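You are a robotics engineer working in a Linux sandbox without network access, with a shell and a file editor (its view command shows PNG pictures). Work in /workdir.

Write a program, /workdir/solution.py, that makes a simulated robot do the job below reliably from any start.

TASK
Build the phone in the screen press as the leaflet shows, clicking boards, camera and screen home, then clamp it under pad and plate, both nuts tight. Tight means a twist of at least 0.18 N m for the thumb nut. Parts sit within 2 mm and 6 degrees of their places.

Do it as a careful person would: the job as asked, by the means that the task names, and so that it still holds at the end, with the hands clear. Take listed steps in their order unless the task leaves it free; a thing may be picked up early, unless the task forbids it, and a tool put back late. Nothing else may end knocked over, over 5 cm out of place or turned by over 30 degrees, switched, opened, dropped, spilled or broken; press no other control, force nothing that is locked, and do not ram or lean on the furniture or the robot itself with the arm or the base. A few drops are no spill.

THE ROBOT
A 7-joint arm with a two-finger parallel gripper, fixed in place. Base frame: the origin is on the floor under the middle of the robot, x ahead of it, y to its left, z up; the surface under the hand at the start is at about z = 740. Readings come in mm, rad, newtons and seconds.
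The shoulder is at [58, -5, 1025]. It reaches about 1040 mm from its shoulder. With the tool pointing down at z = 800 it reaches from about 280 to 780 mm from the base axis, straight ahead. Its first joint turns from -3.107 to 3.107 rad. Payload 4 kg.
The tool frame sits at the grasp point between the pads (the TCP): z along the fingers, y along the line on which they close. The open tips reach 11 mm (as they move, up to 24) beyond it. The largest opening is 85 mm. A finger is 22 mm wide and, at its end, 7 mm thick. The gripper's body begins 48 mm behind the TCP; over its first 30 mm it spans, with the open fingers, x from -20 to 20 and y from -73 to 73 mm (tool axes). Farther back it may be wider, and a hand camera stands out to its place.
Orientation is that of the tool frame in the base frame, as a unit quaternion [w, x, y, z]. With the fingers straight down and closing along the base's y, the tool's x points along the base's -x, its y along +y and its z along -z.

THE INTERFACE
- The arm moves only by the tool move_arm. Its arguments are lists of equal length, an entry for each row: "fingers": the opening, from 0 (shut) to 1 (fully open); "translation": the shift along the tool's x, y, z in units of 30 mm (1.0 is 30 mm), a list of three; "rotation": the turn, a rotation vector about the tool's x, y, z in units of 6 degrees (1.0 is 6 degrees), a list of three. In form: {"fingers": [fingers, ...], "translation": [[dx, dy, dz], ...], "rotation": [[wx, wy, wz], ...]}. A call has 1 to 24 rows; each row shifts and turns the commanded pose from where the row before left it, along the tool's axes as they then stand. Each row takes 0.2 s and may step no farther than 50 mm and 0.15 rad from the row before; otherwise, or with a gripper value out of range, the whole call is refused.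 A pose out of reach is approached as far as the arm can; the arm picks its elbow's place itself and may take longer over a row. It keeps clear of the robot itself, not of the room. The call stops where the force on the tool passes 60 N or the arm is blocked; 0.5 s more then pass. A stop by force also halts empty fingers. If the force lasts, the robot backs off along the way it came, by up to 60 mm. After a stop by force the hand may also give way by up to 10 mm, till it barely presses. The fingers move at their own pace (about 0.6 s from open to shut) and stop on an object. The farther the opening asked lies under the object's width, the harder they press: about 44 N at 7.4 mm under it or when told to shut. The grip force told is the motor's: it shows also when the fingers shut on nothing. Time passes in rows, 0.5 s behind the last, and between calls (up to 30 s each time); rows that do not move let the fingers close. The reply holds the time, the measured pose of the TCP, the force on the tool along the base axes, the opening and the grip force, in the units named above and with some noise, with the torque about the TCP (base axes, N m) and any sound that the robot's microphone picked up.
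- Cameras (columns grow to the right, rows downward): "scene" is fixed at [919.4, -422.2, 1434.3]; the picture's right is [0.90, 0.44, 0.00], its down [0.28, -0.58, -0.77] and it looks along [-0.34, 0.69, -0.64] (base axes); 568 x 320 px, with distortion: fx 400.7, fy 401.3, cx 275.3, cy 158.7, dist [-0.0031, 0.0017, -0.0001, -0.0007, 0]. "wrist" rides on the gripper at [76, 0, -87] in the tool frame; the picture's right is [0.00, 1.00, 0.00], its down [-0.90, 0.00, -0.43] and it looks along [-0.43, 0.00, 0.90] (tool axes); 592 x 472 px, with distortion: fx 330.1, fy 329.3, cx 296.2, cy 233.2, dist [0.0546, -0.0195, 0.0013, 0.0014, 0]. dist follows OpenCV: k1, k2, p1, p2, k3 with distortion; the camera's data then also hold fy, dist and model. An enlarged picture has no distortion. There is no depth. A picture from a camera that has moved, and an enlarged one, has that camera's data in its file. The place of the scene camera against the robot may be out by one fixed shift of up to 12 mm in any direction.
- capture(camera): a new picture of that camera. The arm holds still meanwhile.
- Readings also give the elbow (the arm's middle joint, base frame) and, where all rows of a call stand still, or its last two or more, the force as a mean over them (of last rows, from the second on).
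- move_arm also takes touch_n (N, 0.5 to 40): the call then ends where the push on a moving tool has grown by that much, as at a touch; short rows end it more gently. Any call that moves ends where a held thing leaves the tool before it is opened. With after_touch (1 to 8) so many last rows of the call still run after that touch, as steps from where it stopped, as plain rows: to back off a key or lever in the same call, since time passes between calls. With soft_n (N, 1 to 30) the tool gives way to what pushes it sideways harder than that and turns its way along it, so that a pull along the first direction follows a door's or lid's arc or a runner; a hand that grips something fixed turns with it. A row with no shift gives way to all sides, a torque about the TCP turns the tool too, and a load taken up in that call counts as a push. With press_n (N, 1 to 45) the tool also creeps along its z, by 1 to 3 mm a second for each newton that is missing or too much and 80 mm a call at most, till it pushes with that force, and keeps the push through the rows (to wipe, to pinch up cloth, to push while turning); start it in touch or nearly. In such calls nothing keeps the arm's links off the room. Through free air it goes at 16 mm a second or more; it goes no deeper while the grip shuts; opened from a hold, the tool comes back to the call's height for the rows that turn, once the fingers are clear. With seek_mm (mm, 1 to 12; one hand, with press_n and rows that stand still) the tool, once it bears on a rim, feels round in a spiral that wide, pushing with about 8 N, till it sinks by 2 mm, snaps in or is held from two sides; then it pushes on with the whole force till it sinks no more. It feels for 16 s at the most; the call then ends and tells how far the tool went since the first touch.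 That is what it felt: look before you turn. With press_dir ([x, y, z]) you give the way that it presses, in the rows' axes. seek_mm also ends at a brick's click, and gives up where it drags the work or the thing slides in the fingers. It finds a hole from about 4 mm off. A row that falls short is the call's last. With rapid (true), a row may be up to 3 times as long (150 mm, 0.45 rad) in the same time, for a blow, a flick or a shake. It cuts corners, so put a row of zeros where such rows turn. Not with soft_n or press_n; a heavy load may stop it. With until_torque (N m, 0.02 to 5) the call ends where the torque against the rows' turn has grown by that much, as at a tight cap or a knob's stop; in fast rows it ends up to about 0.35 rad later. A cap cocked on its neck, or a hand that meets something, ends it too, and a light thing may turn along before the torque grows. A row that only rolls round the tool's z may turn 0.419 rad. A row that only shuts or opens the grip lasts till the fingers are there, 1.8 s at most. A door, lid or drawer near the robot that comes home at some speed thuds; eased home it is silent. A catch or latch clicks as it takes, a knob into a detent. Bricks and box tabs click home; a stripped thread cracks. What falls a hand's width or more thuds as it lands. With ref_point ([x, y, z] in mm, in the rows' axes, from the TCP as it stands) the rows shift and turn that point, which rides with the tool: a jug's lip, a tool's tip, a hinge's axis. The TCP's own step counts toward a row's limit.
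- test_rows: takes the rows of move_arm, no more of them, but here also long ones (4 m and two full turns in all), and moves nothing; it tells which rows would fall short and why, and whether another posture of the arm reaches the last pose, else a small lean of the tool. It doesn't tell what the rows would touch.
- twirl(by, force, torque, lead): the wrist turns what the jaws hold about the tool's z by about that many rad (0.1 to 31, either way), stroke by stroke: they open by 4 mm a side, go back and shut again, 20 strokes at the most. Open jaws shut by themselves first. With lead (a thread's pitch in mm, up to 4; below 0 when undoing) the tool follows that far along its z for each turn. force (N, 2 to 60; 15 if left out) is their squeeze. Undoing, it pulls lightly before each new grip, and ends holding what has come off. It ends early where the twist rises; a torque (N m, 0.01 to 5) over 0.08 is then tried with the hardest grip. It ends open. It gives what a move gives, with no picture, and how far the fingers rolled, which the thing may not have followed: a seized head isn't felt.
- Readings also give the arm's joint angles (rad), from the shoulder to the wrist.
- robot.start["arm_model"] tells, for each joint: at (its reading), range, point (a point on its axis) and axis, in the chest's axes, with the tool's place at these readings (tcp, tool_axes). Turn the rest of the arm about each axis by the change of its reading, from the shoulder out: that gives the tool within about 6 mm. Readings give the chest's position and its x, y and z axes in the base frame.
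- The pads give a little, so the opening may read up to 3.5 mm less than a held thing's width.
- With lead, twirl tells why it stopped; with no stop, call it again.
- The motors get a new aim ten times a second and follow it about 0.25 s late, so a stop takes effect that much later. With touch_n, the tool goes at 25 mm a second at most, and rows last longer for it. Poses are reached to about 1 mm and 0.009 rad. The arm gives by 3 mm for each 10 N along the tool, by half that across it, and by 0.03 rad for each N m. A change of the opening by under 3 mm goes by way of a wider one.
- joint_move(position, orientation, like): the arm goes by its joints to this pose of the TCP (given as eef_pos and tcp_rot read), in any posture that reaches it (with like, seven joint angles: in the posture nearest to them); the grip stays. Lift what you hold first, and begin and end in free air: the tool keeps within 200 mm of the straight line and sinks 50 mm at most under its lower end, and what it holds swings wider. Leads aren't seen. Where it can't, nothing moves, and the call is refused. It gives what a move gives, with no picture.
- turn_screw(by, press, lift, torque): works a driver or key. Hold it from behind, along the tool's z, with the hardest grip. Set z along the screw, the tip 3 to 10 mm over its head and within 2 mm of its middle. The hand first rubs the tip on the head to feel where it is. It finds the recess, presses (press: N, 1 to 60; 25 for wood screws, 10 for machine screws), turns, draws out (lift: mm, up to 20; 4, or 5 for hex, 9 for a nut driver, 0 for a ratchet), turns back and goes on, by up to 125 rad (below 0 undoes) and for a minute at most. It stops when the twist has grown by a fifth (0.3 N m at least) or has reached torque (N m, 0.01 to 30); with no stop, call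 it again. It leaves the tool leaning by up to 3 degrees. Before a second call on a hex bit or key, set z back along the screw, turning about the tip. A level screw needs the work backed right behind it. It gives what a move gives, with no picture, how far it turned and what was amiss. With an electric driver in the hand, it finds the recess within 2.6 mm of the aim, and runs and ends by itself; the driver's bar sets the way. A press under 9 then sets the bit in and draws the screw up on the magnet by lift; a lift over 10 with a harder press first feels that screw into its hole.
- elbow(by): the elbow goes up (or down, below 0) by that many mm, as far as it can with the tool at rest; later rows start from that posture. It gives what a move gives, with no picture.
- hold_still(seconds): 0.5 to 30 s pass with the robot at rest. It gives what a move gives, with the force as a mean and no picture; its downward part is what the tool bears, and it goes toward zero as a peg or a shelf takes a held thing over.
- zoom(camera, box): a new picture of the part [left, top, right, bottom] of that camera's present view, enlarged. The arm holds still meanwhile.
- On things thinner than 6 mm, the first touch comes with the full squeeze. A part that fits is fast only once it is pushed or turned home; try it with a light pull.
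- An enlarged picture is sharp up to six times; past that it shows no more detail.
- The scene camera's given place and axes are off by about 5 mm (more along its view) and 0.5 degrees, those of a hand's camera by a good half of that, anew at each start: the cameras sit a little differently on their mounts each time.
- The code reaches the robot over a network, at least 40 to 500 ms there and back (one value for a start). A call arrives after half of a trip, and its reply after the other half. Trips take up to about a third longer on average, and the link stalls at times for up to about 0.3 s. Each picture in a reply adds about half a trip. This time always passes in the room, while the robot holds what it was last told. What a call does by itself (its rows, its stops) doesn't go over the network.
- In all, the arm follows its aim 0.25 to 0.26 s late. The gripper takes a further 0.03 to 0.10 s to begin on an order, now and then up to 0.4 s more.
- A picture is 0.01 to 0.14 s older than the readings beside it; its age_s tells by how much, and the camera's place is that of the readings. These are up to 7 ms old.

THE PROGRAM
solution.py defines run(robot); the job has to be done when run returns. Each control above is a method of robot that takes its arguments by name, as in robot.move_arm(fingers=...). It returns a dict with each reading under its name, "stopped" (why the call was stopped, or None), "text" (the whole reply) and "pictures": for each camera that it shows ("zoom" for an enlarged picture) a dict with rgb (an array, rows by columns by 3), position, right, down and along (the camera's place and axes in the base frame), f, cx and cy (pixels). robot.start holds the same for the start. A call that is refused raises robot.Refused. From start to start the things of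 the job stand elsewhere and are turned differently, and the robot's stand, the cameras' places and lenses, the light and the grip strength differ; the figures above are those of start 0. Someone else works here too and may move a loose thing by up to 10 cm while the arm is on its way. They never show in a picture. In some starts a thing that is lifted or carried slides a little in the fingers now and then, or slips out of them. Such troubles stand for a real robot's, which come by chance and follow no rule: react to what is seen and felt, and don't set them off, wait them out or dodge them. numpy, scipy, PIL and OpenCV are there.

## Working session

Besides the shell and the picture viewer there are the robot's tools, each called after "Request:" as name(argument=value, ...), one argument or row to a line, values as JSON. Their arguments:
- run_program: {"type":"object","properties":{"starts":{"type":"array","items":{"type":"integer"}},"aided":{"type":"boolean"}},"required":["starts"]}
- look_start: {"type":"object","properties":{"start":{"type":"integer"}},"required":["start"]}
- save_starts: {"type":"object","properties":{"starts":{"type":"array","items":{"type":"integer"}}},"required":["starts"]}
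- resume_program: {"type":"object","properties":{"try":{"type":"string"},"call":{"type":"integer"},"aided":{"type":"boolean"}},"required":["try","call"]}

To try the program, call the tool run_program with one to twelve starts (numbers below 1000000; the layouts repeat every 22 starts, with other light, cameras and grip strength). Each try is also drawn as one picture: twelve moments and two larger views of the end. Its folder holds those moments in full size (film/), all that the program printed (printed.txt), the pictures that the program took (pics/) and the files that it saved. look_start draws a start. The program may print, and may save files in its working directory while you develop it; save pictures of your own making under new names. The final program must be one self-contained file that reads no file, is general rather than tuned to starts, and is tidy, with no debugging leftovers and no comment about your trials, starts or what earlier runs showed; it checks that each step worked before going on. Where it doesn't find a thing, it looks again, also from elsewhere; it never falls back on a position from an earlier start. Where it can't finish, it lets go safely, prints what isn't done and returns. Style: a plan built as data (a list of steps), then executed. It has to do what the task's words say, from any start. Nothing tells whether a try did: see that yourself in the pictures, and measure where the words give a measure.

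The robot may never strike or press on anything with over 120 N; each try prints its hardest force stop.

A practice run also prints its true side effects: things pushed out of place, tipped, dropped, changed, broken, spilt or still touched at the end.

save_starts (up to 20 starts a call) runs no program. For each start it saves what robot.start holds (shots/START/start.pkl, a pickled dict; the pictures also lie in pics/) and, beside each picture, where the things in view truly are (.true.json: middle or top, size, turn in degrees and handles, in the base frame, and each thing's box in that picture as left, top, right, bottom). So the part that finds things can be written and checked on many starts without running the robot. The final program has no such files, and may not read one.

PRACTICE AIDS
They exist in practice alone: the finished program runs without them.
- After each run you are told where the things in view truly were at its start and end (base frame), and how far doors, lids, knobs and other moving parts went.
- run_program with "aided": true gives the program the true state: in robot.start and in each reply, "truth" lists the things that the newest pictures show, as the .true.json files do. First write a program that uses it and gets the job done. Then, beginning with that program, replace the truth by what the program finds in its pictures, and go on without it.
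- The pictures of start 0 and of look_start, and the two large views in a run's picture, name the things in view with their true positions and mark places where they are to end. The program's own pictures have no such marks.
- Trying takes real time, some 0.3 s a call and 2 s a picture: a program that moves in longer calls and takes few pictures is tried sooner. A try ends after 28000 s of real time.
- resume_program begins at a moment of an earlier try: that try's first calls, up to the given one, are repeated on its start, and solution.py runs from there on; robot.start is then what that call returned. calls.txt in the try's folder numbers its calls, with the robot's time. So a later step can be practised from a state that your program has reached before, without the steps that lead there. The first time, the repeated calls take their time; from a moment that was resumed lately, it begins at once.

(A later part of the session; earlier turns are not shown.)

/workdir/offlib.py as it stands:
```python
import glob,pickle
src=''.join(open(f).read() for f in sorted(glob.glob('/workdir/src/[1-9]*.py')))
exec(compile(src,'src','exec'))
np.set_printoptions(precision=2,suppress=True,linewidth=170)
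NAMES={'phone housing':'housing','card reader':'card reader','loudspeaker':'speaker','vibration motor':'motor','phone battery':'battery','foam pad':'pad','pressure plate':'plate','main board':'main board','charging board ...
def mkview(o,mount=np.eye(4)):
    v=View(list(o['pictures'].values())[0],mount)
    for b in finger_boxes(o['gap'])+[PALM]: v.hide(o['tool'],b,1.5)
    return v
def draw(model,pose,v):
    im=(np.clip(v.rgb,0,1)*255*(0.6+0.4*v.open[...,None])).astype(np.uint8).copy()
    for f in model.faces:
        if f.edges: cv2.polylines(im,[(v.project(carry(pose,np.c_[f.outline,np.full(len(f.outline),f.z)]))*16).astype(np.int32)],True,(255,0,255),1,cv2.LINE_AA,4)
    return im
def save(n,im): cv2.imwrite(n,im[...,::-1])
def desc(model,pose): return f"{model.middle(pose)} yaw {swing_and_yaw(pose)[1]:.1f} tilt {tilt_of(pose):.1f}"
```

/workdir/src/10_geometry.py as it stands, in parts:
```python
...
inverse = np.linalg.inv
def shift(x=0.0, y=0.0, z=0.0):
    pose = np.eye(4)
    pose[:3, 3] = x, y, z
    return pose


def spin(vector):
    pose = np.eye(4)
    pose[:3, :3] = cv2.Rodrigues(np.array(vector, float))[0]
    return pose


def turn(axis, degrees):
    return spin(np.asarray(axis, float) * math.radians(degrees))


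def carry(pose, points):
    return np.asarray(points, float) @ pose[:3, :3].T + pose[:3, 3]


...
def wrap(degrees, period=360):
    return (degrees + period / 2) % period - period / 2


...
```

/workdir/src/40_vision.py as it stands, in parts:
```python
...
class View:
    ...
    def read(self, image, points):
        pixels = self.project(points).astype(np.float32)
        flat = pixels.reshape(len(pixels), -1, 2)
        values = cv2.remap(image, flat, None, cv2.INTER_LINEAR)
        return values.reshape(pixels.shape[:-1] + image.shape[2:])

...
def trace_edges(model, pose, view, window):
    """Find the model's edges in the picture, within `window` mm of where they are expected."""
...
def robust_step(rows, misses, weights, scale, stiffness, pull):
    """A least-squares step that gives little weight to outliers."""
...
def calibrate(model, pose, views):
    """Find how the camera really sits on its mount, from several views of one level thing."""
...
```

View /workdir/start0/pics/000_scene.png

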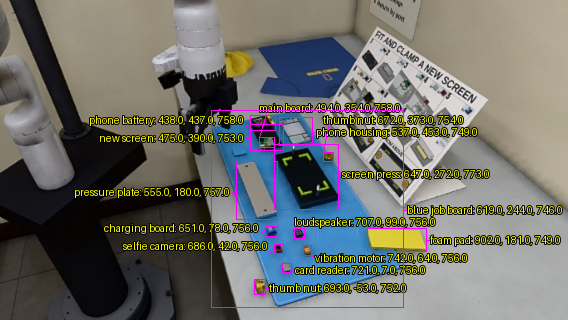

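```bash
cd /workdir && nproc && free -g && ls shots runs runs/010_start1 && python3 -c "
import pickle
L,truth,st=pickle.load(open('runs/010_start1/log.pkl','rb'))
for t in truth: print(t)
print([ (i,o['tag']) for i,o in enumerate(L)])
print(st.keys())
"
```

```text
2
               total        used        free      shared  buff/cache   available
Mem:               3           0           3           0           0           3
Swap:              0           0           0
runs:
002_start1
003_start0
004_start0
005_start0
006_start0
007_start0
008_start5
009_start4
010_start1
010_start2
010_start4
010_start5
010_start6
010_start8
010_start9

runs/010_start1:
calls.txt
film
film.png
log.pkl
pics
printed.txt
solution.py

shots:
0
1
2
3
4
5
6
7
8
9
{'name': 'phone housing', 'centre': [248.0, 372.0, 749.0], 'size': [128.0, 60.0, 5.0], 'yaw': -119.0, 'tilt': 0, 'foot_top_z': [746.0, 751.0]}
{'name': 'card reader', 'centre': [651.0, 7.0, 756.0], 'size': [17.0, 14.0, 5.0], 'yaw': -45.0, 'tilt': 0, 'foot_top_z': [753.0, 758.0]}
{'name': 'loudspeaker', 'centre': [636.0, 99.0, 756.0], 'size': [19.0, 16.0, 5.0], 'yaw': -45.0, 'tilt': 0, 'foot_top_z': [753.0, 758.0]}
{'name': 'vibration motor', 'centre': [672.0, 64.0, 756.0], 'size': [19.0, 12.0, 5.0], 'yaw': -45.0, 'tilt': 0, 'foot_top_z': [753.0, 758.0]}
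{'name': 'phone battery', 'centre': [386.0, 383.0, 758.0], 'size': [60.0, 55.0, 5.0], 'yaw': 82.0, 'tilt': 0, 'foot_top_z': [756.0, 761.0]}
{'name': 'foam pad', 'centre': [841.0, 84.0, 749.0], 'size': [118.0, 52.0, 8.0], 'yaw': -72.0, 'tilt': 5, 'foot_top_z': [740.0, 758.0]}
{'name': 'pressure plate', 'centre': [484.0, 180.0, 757.0], 'size': [190.0, 48.0, 8.0], 'yaw': -45.0, 'tilt': 0, 'foot_top_z': [753.0, 761.0]}
{'name': 'main board', 'centre': [366.0, 505.0, 748.0], 'size': [35.0, 39.0, 5.0], 'yaw': 7.0, 'tilt': 12, 'foot_top_z': [740.0, 756.0]}
{'name': 'charging board', 'centre': [580.0, 78.0, 756.0], 'size': [19.0, 22.0, 5.0], 'yaw': -45.0, 'tilt': 0, 'foot_top_z': [753.0, 758.0]}
{'name': 'selfie camera', 'centre': [615.0, 42.0, 756.0], 'size': [16.0, 14.0, 5.0], 'yaw': -45.0, 'tilt': 0, 'foot_top_z': [753.0, 758.0]}
{'name': 'new screen', 'centre': [404.0, 390.0, 753.0], 'size': [128.0, 60.0, 5.0], 'yaw': -45.0, 'tilt': 0, 'foot_top_z': [751.0, 756.0]}
{'name': 'thumb nut', 'centre': [523.0, 14.0, 748.0], 'size': [27.0, 27.0, 16.0], 'yaw': 129.0, 'tilt': 0, 'foot_top_z': [740.0, 756.0]}
{'name': 'thumb nut', 'centre': [466.0, 76.0, 748.0], 'size': [27.0, 27.0, 16.0], 'yaw': 127.0, 'tilt': 0, 'foot_top_z': [740.0, 756.0]}
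{'name': 'screen press', 'centre': [576.0, 272.0, 773.0], 'size': [196.0, 96.0, 54.0], 'yaw': -45.0, 'tilt': 0, 'foot_top_z': [746.0, 800.0]}
{'name': 'blue job board', 'centre': [548.0, 244.0, 746.0], 'size': [620.0, 280.0, 13.0], 'yaw': -45.0, 'tilt': 0, 'foot_top_z': [740.0, 753.0]}
{'name': 'microfibre cloth', 'centre': [51.0, 704.0, 758.0], 'corners': [[-32.0, 655.0, 753.0], [43.0, 601.0, 764.0], [147.0, 761.0, 744.0], [67.0, 850.0, 741.0]], 'top_z': 807.0}
{'name': 'screen leaflet', 'centre': [795.0, 438.0, 873.0], 'size': [420.0, 193.0, 265.0], 'yaw': -59.0, 'tilt': 0, 'foot_top_z': [740.0, 1005.0]}
[(0, 'survey'), (1, 'survey'), (2, 'survey'), (3, 'survey'), (4, 'survey'), (5, 'survey'), (6, 'screen press'), (7, 'screen press'), (8, 'screen press'), (9, 'screen press'), (10, 'phone housing'), (11, 'phone housing'), (12, 'card reader'), (13, 'card reader'), (14, 'loudspeaker'), (15, 'loudspeaker'), (16, 'vibration motor'), (17, 'vibration motor'), (18, 'phone battery'), (19, 'phone battery'), (20, 'foam pad'), (21, 'foam pad'), (22, 'pressure plate'), (23, 'pressure plate'), (24, 'main board'), (25, 'main board'), (26, 'charging board'), (27, 'charging board'), (28, 'selfie camera'), (29, 'selfie camera'), (30, 'new screen'), (31, 'new screen'), (32, 'thumb nut'), (33, 'thumb nut'), (34, 'thumb nut'), (35, 'thumb nut')]
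dict_keys(['stopped', 'text', 'time', 'eef_pos', 'tcp_rot', 'contact_force', 'wrist_torque', 'finger_gap', 'finger_force', 'joint angles', 'elbow', 'chest position', 'chest axes', 'truth', 'pictures', 'arm_model'])
```

```bash
cd /workdir && cat > t2.py <<'E'
from offlib import *
import sys
s=int(sys.argv[1])
L,truth,st=pickle.load(open(f'runs/010_start{s}/log.pkl','rb'))
vs=[mkview(o) for o in L if o['tag']=='screen press']
t=[t for t in truth if t['name']=='screen press'][0]
m=MODELS['press']
pose,mount=calibrate(m,shift(t['centre'][0]+2,t['centre'][1]-2,748)@turn(Z,-44),vs)
ims=[draw(m,pose,v) for v in vs]
while len(ims)<4: ims.append(ims[0]*0)
im=np.vstack([np.hstack(ims[:2]),np.hstack(ims[2:4])])
save('v/a.png',im)
for v in vs: print(carry(inverse(pose),v.eye), v.pose[:3,2])
E
python3 t2.py 6
```

```text
[  1.26  11.66 269.15] [-0.31 -0.3  -0.9 ]
[-107.14    0.96  246.25] [ 0.3  -0.31 -0.9 ]
[113.4   -1.59 217.81] [-0.56  0.33 -0.76]
[106.96  -2.65 247.84] [-0.3   0.31 -0.9 ]
```

View /workdir/v/a.png

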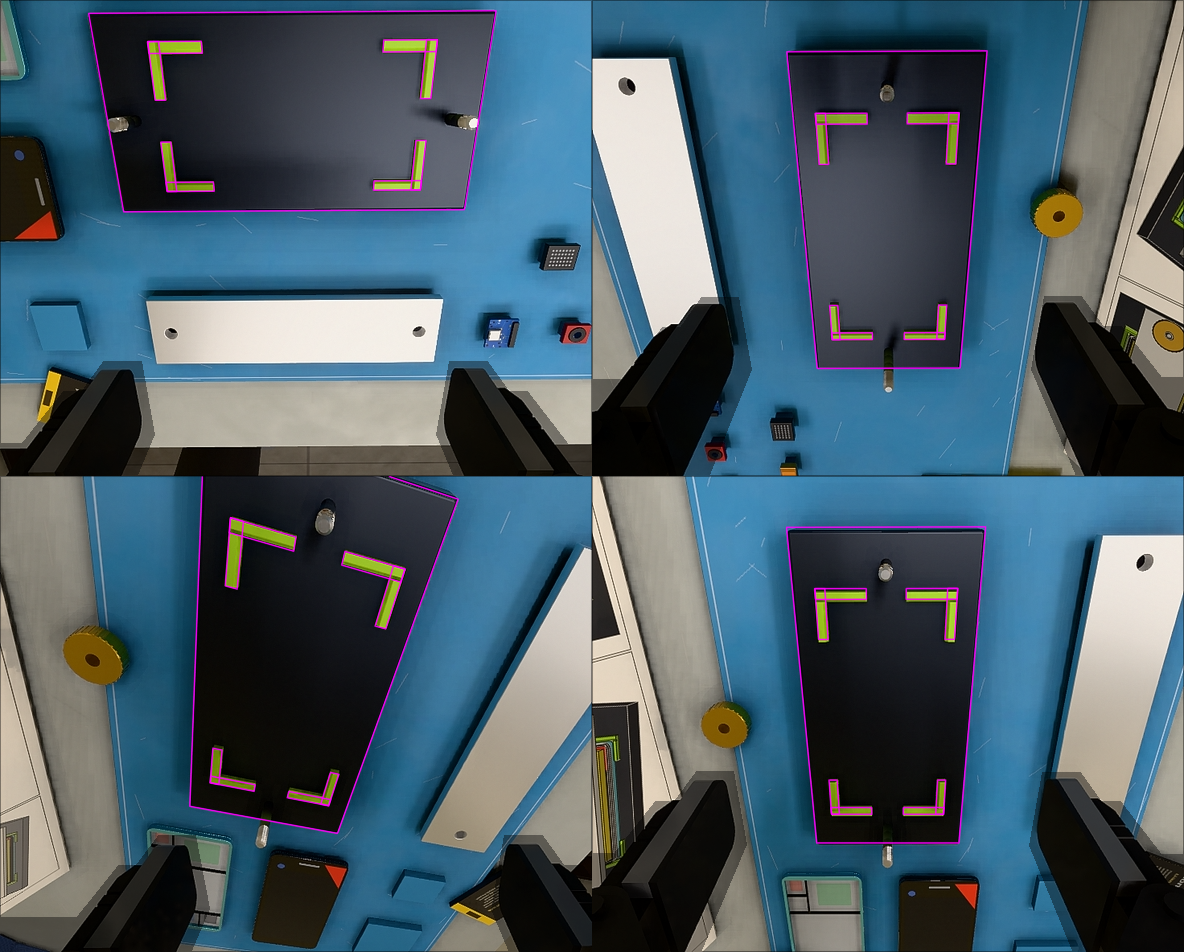

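```bash
cd /workdir && cat offl.py | head -60; cat cal0.py | head -60; sed -n '/def run/,$p' runs/005_start0/solution.py | head -70
```

```text
import pickle, numpy as np, cv2
from scipy.spatial.transform import Rotation as Rot
from scipy.optimize import least_squares
np.set_printoptions(precision=3,suppress=True,linewidth=170)
class View:
    def __init__(s,P,corr=np.zeros(6)):
        s.P=P; s.rgb=P['rgb']; s.K=np.array([[P['f'],0,P['cx']],[0,P.get('fy',P['f']),P['cy']],[0,0,1.]]); s.d=np.array(P.get('dist',np.zeros(5)),float)
        R=np.array([P['right'],P['down'],P['along']]).T; u,_,vt=np.linalg.svd(R); s.R0=u@vt; s.c0=np.array(P['position'],float); s.set(corr)
    def set(s,corr):
        s.R=s.R0@Rot.from_rotvec(corr[3:6]).as_matrix(); s.c=s.c0+s.R0@corr[:3]
    def proj(s,X):
        q=(np.asarray(X,float)-s.c)@s.R; x=q[...,0]/q[...,2];y=q[...,1]/q[...,2]; r2=x*x+y*y; k1,k2,p1,p2,k3=s.d
        f=1+r2*(k1+r2*(k2+r2*k3)); xd=x*f+2*p1*x*y+p2*(r2+2*x*x); yd=y*f+p1*(r2+2*y*y)+2*p2*x*y
        return np.stack([s.K[0,0]*xd+s.K[0,2],s.K[1,1]*yd+s.K[1,2]],-1)
    def norm(s,uv):
        n=cv2.undistortPoints(np.asarray(uv,float).reshape(-1,1,2),s.K,s.d).reshape(-1,2); return np.c_[n,np.ones(len(n))]
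    def rays(s,uv):
        d=s.norm(uv)@s.R.T; return d/np.linalg.norm(d,axis=1)[:,None]
    def ortho(s,c,yaw,w,h,k,R=None):
        R=Rot.from_euler('z',yaw,degrees=True).as_matrix() if R is None else R
        x=(np.arange(int(w*k))+.5)/k-w/2; y=h/2-(np.arange(int(h*k))+.5)/k
        X=np.array(c)+x[None,:,None]*R[:,0]+y[:,None,None]*R[:,1]
        uv=s.proj(X).astype(np.float32)
        return cv2.remap(s.rgb,uv[...,0],uv[...,1],cv2.INTER_CUBIC)
def grid(im,w,h,k,step=5):
    im=im.copy()
    for x in np.arange(-(w//2//step)*step,w/2,step):
        u=int(round((x+w/2)*k-.5)); cv2.line(im,(u,0),(u,8),(255,255,0),1)
        for y in np.arange(-(h//2//step)*step,h/2,step):
            v=int(round((h/2-y)*k-.5)); im[v:v+1,max(u-1,0):u+2]=(255,0,255); im[max(v-1,0):v+2,u:u+1]=(255,0,255)
        if x%(2*step)==0: cv2.putText(im,str(int(x)),(u-8,20),0,.4,(255,255,0))
    for y in np.arange(-(h//2//step)*step,h/2,step):
        v=int(round((h/2-y)*k-.5)); cv2.line(im,(0,v),(8,v),(255,255,0),1)
        if y%(2*step)==0: cv2.putText(im,str(int(y)),(10,v+4),0,.4,(255,255,0))
    return im
def save(n,im): cv2.imwrite(n,im[...,::-1])
from offl import *
L=pickle.load(open('runs/005_start0/log.pkl','rb'))
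V=[View(list(o['pictures'].values())[0]) for o in L]
sift=cv2.SIFT_create(contrastThreshold=0.01,enable_precise_upscale=True)
F=[sift.detectAndCompute(cv2.cvtColor(v.rgb,cv2.COLOR_RGB2GRAY),None) for v in V]
bf=cv2.BFMatcher(); pairs=[]
def resid(a,b,na,nb):
    da=na@a.R.T;db=nb@b.R.T; n=np.cross(da,db); n/=np.linalg.norm(n,axis=1)[:,None]
    return n@(b.c-a.c)
def tri(a,b,na,nb):
    da=na@a.R.T;db=nb@b.R.T; n=np.cross(da,db); t=np.einsum('ij,ij->i',np.cross(b.c-a.c,db),n)/(n*n).sum(1); return a.c+da*t[:,None]
for i in range(len(V)):
    for j in range(i):
        if np.linalg.norm(V[i].c-V[j].c)<60 or F[i][1] is None or F[j][1] is None: continue
        m=[a for a,b in bf.knnMatch(F[i][1],F[j][1],k=2) if a.distance<.7*b.distance]
        if len(m)<3: continue
        na=V[i].norm([F[i][0][a.queryIdx].pt for a in m]); nb=V[j].norm([F[j][0][a.trainIdx].pt for a in m])
        X=tri(V[i],V[j],na,nb); ok=(abs(resid(V[i],V[j],na,nb))<10)&(X[:,2]>725)&(X[:,2]<785)
        if ok.sum()>2: pairs.append((i,j,na[ok],nb[ok]))
print(len(pairs),sum(len(p[2]) for p in pairs))
def f(x):
    for v in V: v.set(x)
    return np.concatenate([resid(V[i],V[j],a,b)*min(V[i].K[0,0],V[j].K[0,0])/600 for i,j,a,b in pairs])
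x=np.zeros(6)
for sc in (2,.5,.15):
    r=least_squares(f,x,loss='cauchy',f_scale=sc,x_scale=[1,1,1,.005,.005,.005]); x=r.x; print(x[:3],np.degrees(x[3:]),np.median(abs(r.fun)))
print(np.sqrt(np.diag(np.linalg.inv(r.jac.T@r.jac)))*.15)
np.save('corr0.npy',x); f(x)
X=np.concatenate([tri(V[i],V[j],a,b)[abs(resid(V[i],V[j],a,b))<.3] for i,j,a,b in pairs])
h,e=np.histogram(X[:,2],np.arange(738,770,.5)); print([(float(a),int(b)) for a,b in zip(e,h) if b>5])
def run(robot):
    a=Arm(robot); log=[]
    def cap():
        o=robot.capture(camera='wrist'); o['tool']=(a.p,a.R); log.append(o); return o
    def zoom(c,k):
        P=log[0]['pictures']['wrist']
        q=a.R.T@(np.array(c)-a.p)-[76,0,-87]
        Ct=np.array([[0,1,0],[-0.9027,0,-0.4302],[-0.4302,0,0.9027]]); q=Ct@q
        u,v=296+330*q[0]/q[2],233+330*q[1]/q[2]
        o=robot.zoom(camera='wrist',box=[int(u-296/k),int(v-236/k),int(u+296/k),int(v+236/k)]); o['tool']=(a.p,a.R); log.append(o); return o
    def view(c,h,yaw,tilt):
        R=down(yaw)@Ry(tilt)
        al=R@Ry(-25.5+6)@np.array([0,0,1.])
        al=R@Ry(-25.5-4)@np.array([0,0,1.])
        p=np.array(c)-al*h-R@np.array([76,0,-87])
        o=a.go(p,R,hold=1)
        return o
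    a.go([500,150,950],down(-135))
    o=a.take(robot.joint_move(position=[500,150,950],orientation=R2quat(down(-135)),like=[0.3,0.6,0,1.4,0,1.1,0.5]))
    print(o['text']); cap()
    for i in range(3): a.go(a.p,a.R)
    for i in range(3): a.go([500,150,950],down(-135))
    for i in range(3): a.go([500,150,950],down(-135),cmd=True)
    a.go([520,150,950],down(-135),cmd=True); a.go([500,150,950],down(-135),cmd=True)
    for c,h,k in (([647,272,765],260,1.4),([537,453,750],200,2),([475,390,755],200,2),([690,58,756],200,2)):
        for yaw,tilt in ((-135,29),(-45,0),(-135,0),(-225,0)):
            view(c,h,yaw,tilt); cap(); zoom(c,k)
            if c[0]==537 and (tilt or yaw==-135):
                zoom([537+30,453-30,750],4); zoom([537-30,453+30,750],4)
            if c[0]==475 and (tilt or yaw==-135):
                zoom([494,354,758],4); zoom([438,437,758],4)
            if c[0]==690 and (tilt or yaw==-135):
                for cc in ([721,7,756],[707,99,756],[742,64,756],[651,78,756],[686,42,756]): zoom(cc,6)
    for c in ([672,373,754],[693,-53,752]):
        for yaw,tilt in ((-135,29),(-45,0)):
            view(c,180,yaw,tilt); zoom(c,4)
    view([555,180,757],260,-135,29); cap()
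    view([555,180,757],260,-45,0); cap()
    for o in log: o.pop('truth',None)
    pickle.dump(log,open('log.pkl','wb'))
```

```bash
cd /workdir && cat >> offlib.py <<'E'
def edge_report(model,items,window=1.3,prior=1.0,minn=6):
    """items: (pose, view). per model edge: offset along the normal and height, for far and near sides"""
    E=model.edges; acc={}
    for pose,v in items:
        t=trace_edges(model,pose,v,window)
        if not t: continue
        n=t['plane']@pose[:3,:3]
        for k,i in enumerate(t['index']):
            f=model.faces[int(E['face'][i])]
            nn=E['normal'][i]
            key=(int(E['face'][i]),(round(nn[0],1)+0,round(nn[1],1)+0) if len(f.outline)<=8 and len(f.outline)!=8 or f.outline.shape[0]==8 and max(abs(nn))>.99 else 'r',bool(t['facing'][k]))
            acc.setdefault(key,[]).append((n[k]@nn,n[k][2],t['miss'][k],t['weight'][k],E['point'][i]@nn))
    for key in sorted(acc,key=str):
        a=np.array(acc[key])
        if a[:,3].sum()<minn: continue
        st=robust_step(a[:,:2],a[:,2],a[:,3],0.25,np.array([.1,1/prior**2]),np.zeros(2))
        r=a[:,2]+a[:,:2]@st
        slope=a[:,1]/a[:,0]
        print(f"face {key[0]:2d} n {str(key[1]):12s} {'near' if key[2] else 'far ':4s} at {np.median(a[:,4]):7.2f} out {st[0]:5.2f} dz {st[1]:5.2f} n {a[:,3].sum():5.0f} mad {np.median(abs(r)):.2f} slope {slope.min():.2f}..{slope.max():.2f}")
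def views005():
    L=pickle.load(open('runs/005_start0/log.pkl','rb')); c=np.load('corr0.npy'); out=[]
    for o in L:
        p,R=o['tool']; T=shift(*p); T[:3,:3]=R; o['tool']=T; o['gap']=85.6
        out.append(mkview(o,shift(*c[:3])@spin(c[3:])))
    return out
E
cat > t3.py <<'E'
from offlib import *
vs=views005(); print(np.load('corr0.npy'))
m=MODELS['press']
g=shift(647,272,746)@turn(Z,-45)
use=[v for v in vs if v.read(v.open,carry(g,[[0,0,18]]))[0]>.9]
print(len(use))
pose,q=fit(m,g,use,2,5,.01); print(desc(m,pose),pose[2,3],q)
pose[2,3]=746
edge_report(m,[(pose,v) for v in use],2.0,5)
E
python3 t3.py
```

```text
[-0.15  0.95 -1.42 -0.   -0.   -0.01]
10
[646.68 271.89 754.91] yaw -45.0 tilt 0.0 745.9130799981859 0.679610597486372
face  0 n (np.float64(-1.0), np.float64(0.0)) far  at   98.00 out -0.20 dz -0.07 n    65 mad 0.11 slope 0.37..0.99
face  0 n (np.float64(0.0), np.float64(-1.0)) far  at   48.00 out -0.41 dz  0.74 n   188 mad 0.11 slope 0.18..0.77
face  0 n (np.float64(0.0), np.float64(1.0)) far  at   48.00 out -0.35 dz  0.46 n   196 mad 0.11 slope 0.18..0.81
face  0 n (np.float64(1.0), np.float64(0.0)) far  at   98.00 out -0.36 dz  0.61 n    69 mad 0.12 slope 0.37..1.03
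face  1 n (np.float64(-1.0), np.float64(0.0)) near at  -44.00 out  0.09 dz  0.15 n     8 mad 0.06 slope -0.80..-0.17
face  1 n (np.float64(0.0), np.float64(-1.0)) far  at  -30.70 out -0.19 dz -0.20 n     6 mad 0.02 slope 0.43..0.43
face  1 n (np.float64(0.0), np.float64(-1.0)) near at  -30.70 out  0.39 dz -0.73 n    21 mad 0.11 slope -0.64..-0.11
face  1 n (np.float64(0.0), np.float64(1.0)) far  at   35.70 out -0.08 dz  1.26 n    22 mad 0.10 slope 0.14..0.77
face  1 n (np.float64(0.0), np.float64(1.0)) near at   35.70 out -0.07 dz  0.08 n     6 mad 0.03 slope -0.41..-0.41
face  1 n (np.float64(1.0), np.float64(0.0)) far  at   70.00 out -0.62 dz  1.34 n     7 mad 0.05 slope 0.27..0.88
face  2 n (np.float64(-1.0), np.float64(0.0)) far  at  -64.70 out  0.08 dz  0.07 n     6 mad 0.03 slope 0.28..0.29
face  2 n (np.float64(-1.0), np.float64(0.0)) near at  -64.70 out  0.09 dz -1.24 n    21 mad 0.15 slope -0.87..-0.25
face  2 n (np.float64(0.0), np.float64(-1.0)) near at  -10.00 out  0.15 dz  0.95 n     7 mad 0.05 slope -0.56..-0.04
face  2 n (np.float64(0.0), np.float64(1.0)) far  at   35.70 out -0.05 dz  1.39 n     7 mad 0.09 slope 0.14..0.67
face  2 n (np.float64(1.0), np.float64(0.0)) far  at   70.00 out -0.46 dz  0.64 n    21 mad 0.07 slope 0.27..0.88
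face  2 n (np.float64(1.0), np.float64(0.0)) near at   70.00 out -0.11 dz  0.15 n     6 mad 0.23 slope -0.26..-0.26
face  3 n (np.float64(-1.0), np.float64(0.0)) near at  -44.00 out -0.01 dz  0.14 n     7 mad 0.09 slope -0.77..-0.17
face  3 n (np.float64(0.0), np.float64(-1.0)) far  at   35.70 out  0.04 dz  0.15 n    24 mad 0.08 slope 0.14..0.73
face  3 n (np.float64(0.0), np.float64(1.0)) near at  -30.70 out  0.16 dz -1.40 n    24 mad 0.12 slope -0.70..-0.12
face  3 n (np.float64(1.0), np.float64(0.0)) far  at   70.00 out -0.50 dz  1.09 n     7 mad 0.06 slope 0.27..0.88
face  4 n (np.float64(-1.0), np.float64(0.0)) far  at  -64.70 out -0.02 dz  0.04 n     6 mad 0.09 slope 0.28..0.29
face  4 n (np.float64(-1.0), np.float64(0.0)) near at  -64.70 out  0.14 dz -1.02 n    21 mad 0.18 slope -0.87..-0.25
face  4 n (np.float64(0.0), np.float64(-1.0)) far  at   35.70 out -0.00 dz  0.27 n     8 mad 0.11 slope 0.14..0.73
face  4 n (np.float64(0.0), np.float64(1.0)) near at  -10.00 out  0.10 dz  0.02 n     6 mad 0.11 slope -0.61..-0.04
face  4 n (np.float64(1.0), np.float64(0.0)) far  at   70.00 out -0.50 dz  1.03 n    21 mad 0.06 slope 0.27..0.88
face  4 n (np.float64(1.0), np.float64(0.0)) near at   70.00 out -0.26 dz  0.28 n     6 mad 0.16 slope -0.26..-0.26
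face  5 n (np.float64(-1.0), np.float64(0.0)) far  at   70.00 out -0.25 dz  0.95 n     7 mad 0.16 slope 0.27..0.89
face  5 n (np.float64(0.0), np.float64(-1.0)) far  at  -30.70 out -0.08 dz -0.02 n     6 mad 0.11 slope 0.43..0.43
face  5 n (np.float64(0.0), np.float64(-1.0)) near at  -30.70 out  0.32 dz -0.77 n    24 mad 0.13 slope -0.74..-0.11
face  5 n (np.float64(0.0), np.float64(1.0)) far  at   35.70 out  0.01 dz  1.01 n    24 mad 0.04 slope 0.14..0.77
face  5 n (np.float64(0.0), np.float64(1.0)) near at   35.70 out -0.23 dz  0.26 n     6 mad 0.05 slope -0.41..-0.41
face  5 n (np.float64(1.0), np.float64(0.0)) near at  -44.00 out  0.45 dz  0.78 n     7 mad 0.10 slope -0.77..-0.16
face  6 n (np.float64(-1.0), np.float64(0.0)) far  at   70.00 out -0.15 dz  0.75 n    21 mad 0.14 slope 0.27..0.89
face  6 n (np.float64(-1.0), np.float64(0.0)) near at   70.00 out -0.37 dz  0.37 n     9 mad 0.05 slope -0.27..-0.26
face  6 n (np.float64(0.0), np.float64(-1.0)) near at  -10.00 out  0.04 dz  0.37 n     8 mad 0.26 slope -0.65..-0.03
face  6 n (np.float64(0.0), np.float64(1.0)) far  at   35.70 out  0.05 dz  0.90 n     8 mad 0.03 slope 0.14..0.77
face  6 n (np.float64(1.0), np.float64(0.0)) far  at  -64.70 out -0.10 dz  0.79 n     9 mad 0.13 slope 0.28..0.30
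face  6 n (np.float64(1.0), np.float64(0.0)) near at  -64.70 out  0.95 dz -0.09 n    21 mad 0.07 slope -0.87..-0.24
face  7 n (np.float64(-1.0), np.float64(0.0)) far  at   70.00 out -0.07 dz  0.69 n     7 mad 0.05 slope 0.27..0.89
face  7 n (np.float64(0.0), np.float64(-1.0)) far  at   35.70 out  0.10 dz  0.49 n    24 mad 0.22 slope 0.14..0.73
face  7 n (np.float64(0.0), np.float64(-1.0)) near at   35.70 out -0.29 dz  0.22 n     6 mad 0.02 slope -0.44..-0.38
face  7 n (np.float64(0.0), np.float64(1.0)) far  at  -30.70 out  0.61 dz -1.43 n     6 mad 0.07 slope 0.40..0.46
face  7 n (np.float64(0.0), np.float64(1.0)) near at  -30.70 out  0.13 dz -1.47 n    22 mad 0.18 slope -0.70..-0.12
face  7 n (np.float64(1.0), np.float64(0.0)) near at  -44.00 out  0.39 dz  0.49 n     7 mad 0.09 slope -0.77..-0.17
face  8 n (np.float64(-1.0), np.float64(0.0)) far  at   70.00 out -0.16 dz  0.79 n    21 mad 0.12 slope 0.27..0.89
face  8 n (np.float64(-1.0), np.float64(0.0)) near at   70.00 out -0.67 dz -0.48 n     9 mad 0.08 slope -0.27..-0.26
face  8 n (np.float64(0.0), np.float64(-1.0)) far  at   35.70 out  0.14 dz  0.40 n     8 mad 0.18 slope 0.14..0.73
face  8 n (np.float64(0.0), np.float64(1.0)) near at  -10.00 out  0.27 dz  0.66 n     8 mad 0.05 slope -0.61..-0.04
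face  8 n (np.float64(1.0), np.float64(0.0)) far  at  -64.70 out -0.16 dz  0.69 n     9 mad 0.25 slope 0.27..0.30
face  8 n (np.float64(1.0), np.float64(0.0)) near at  -64.70 out  0.55 dz -0.51 n    21 mad 0.35 slope -0.87..-0.24
```

```bash
cd /workdir && cat > lay.py <<'E'
from offlib import *
import json,sys
for s in sys.argv[1:]:
    T={}
    for f in glob.glob(f'shots/{s}/pics/*.true.json'):
        d=json.load(open(f)); d=d if isinstance(d,list) else d.get('things',d)
        for t in d:
            if 'size' in t: T[(t['name'],tuple(t.get('centre',t.get('middle'))))]=t
    p=[k[1] for k in T if k[0]=='screen press'][0]; B=shift(p[0],p[1],0)@turn(Z,-45)@shift(0,-40,0)
    o=f'{s} press {p[:2]}: '
    for (n,c),t in T.items():
        if NAMES.get(n) in('housing','main board','battery','pad','nut'):
            q=carry(inverse(B),c); o+=f"{NAMES[n][:4]}({q[0]:.0f},{q[1]:.0f},{q[2]:.0f} y{wrap(t['yaw']+45):.0f} t{t['tilt']} r{math.hypot(*c[:2]):.0f}) "
    print(o)
E
python3 lay.py 0 1 2 3 4 5 6 7 8 9; python3 -c "
import pickle
st=pickle.load(open('/workdir/shots/0/start.pkl','rb'))
print(st['text']); print({k:(v if k!='rgb' else v.shape) for k,v in st['pictures']['wrist'].items()})"
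```

```text
0 press (647.0, 272.0): hous(-206,90,749 y0 t0 r703) batt(-264,9,758 y92 t0 r619) pad(245,156,749 y71 t4 r920) main(-166,-10,758 y172 t0 r608) nut(262,-157,752 y-174 t90 r695) nut(-54,129,754 y-129 t0 r769) 
1 press (576.0, 272.0): hous(-303,-121,749 y-74 t0 r447) batt(-213,-16,758 y127 t0 r544) pad(320,94,749 y-27 t5 r845) main(-313,56,748 y52 t12 r624) nut(145,-180,748 y174 t0 r523) nut(61,-176,748 y172 t0 r472) 
time: 0.0
eef_pos: [540.2, 59.8, 992.4]
tcp_rot: [0.0, 0.0, 1.0, 0.0]
contact_force: [-0.2, -0.4, 0.0]
wrist_torque: [0.0, 0.01, -0.03]
finger_gap: 85.6
finger_force: 0.1
joint angles: [-0.414, 0.634, -0.946, 1.415, 0.515, 1.353, 2.592]
elbow: [282.8, -106.0, 1369.0]
chest position: [0.2, -0.0, 1024.8]
chest axes: [[1.0, 0.0, 0.0], [0.0, 1.0, 0.0], [0.0, 0.0, 1.0]]
{'position': array([ 463.5,   59.5, 1079.2]), 'right': array([-7.e-04,  1.e+00,  3.e-04]), 'down': array([9.027e-01, 5.000e-04, 4.302e-01]), 'along': array([ 4.302e-01,  6.000e-04, -9.027e-01]), 'f': 330.1, 'cx': 296.2, 'cy': 233.2, 'fy': 329.3, 'dist': array([ 0.0546, -0.0195,  0.0013,  0.0014,  0.    ]), 'model': 'radial', 'age_s': 0.043, 'rgb': (472, 592, 3)}Traceback (most recent call last):
  File "/workdir/lay.py", line 9, in <module>
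    p=[k[1] for k in T if k[0]=='screen press'][0]; B=shift(p[0],p[1],0)@turn(Z,-45)@shift(0,-40,0)
      ~~~~~~~~~~~~~~~~~~~~~~~~~~~~~~~~~~~~~~~~~^^^
IndexError: list index out of range
```

```bash
cd /workdir && cat > lay.py <<'E'
from offlib import *
import json,sys
for f in sys.argv[1:]:
    L,truth,st=pickle.load(open(f'runs/010_start{f}/log.pkl','rb'))
    T={(t['name'],tuple(t['centre'])):t for t in truth}
    p=[k[1] for k in T if k[0]=='screen press'][0]; B=shift(p[0],p[1],0)@turn(Z,-45)@shift(0,-40,0)
    o=f'{f} press {p[:2]}: '
    for (n,c),t in T.items():
        if NAMES.get(n) in('housing','main board','battery','pad','nut'):
            q=carry(inverse(B),c); o+=f"{NAMES[n][:4]}({q[0]:.0f},{q[1]:.0f},{q[2]:.0f} y{wrap(t['yaw']+45):.0f} t{t['tilt']} r{math.hypot(*c[:2]):.0f}) "
    print(o)
E
python3 lay.py 2 4 5 6 8 9
```

```text
2 press (576.0, 272.0): hous(-205,91,749 y0 t0 r651) batt(-269,48,756 y-70 t11 r610) pad(301,132,750 y46 t0 r863) main(-152,10,758 y-119 t0 r573) nut(203,-132,754 y-104 t0 r598) nut(38,146,752 y31 t50 r750) 
4 press (576.0, 343.0): hous(-204,90,749 y0 t0 r701) batt(-149,-129,751 y30 t12 r481) pad(292,134,750 y-78 t0 r873) main(-363,-114,743 y2 t0 r534) nut(144,3,754 y-43 t0 r686) nut(180,149,751 y-122 t48 r833) 
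5 press (576.0, 414.0): hous(-333,-82,746 y85 t6 r618) batt(-202,29,758 y-16 t0 r694) pad(316,59,749 y-96 t9 r838) main(151,43,749 y-8 t0 r751) nut(245,187,748 y-58 t0 r920) nut(148,92,754 y91 t0 r796) 
6 press (612.0, 378.0): hous(-206,90,749 y0 t0 r751) batt(-161,-162,746 y154 t6 r499) pad(257,125,750 y-92 t0 r892) main(-252,119,754 y-29 t0 r784) nut(324,-147,752 y-121 t90 r709) nut(-12,137,754 y46 t0 r812) 
8 press (541.0, 378.0): hous(-202,-173,743 y1 t0 r445) batt(-308,-31,749 y-21 t0 r610) pad(180,81,750 y128 t0 r751) main(-155,-55,753 y-14 t10 r556) nut(244,182,748 y-54 t0 r870) nut(128,-173,748 y-129 t0 r500) 
9 press (612.0, 237.0): hous(-205,89,749 y0 t0 r653) batt(-301,-41,749 y53 t0 r520) pad(220,94,750 y0 t0 r815) main(-209,63,753 y102 t8 r626) nut(316,90,751 y101 t51 r872) nut(356,-19,748 y-149 t0 r824) 
```

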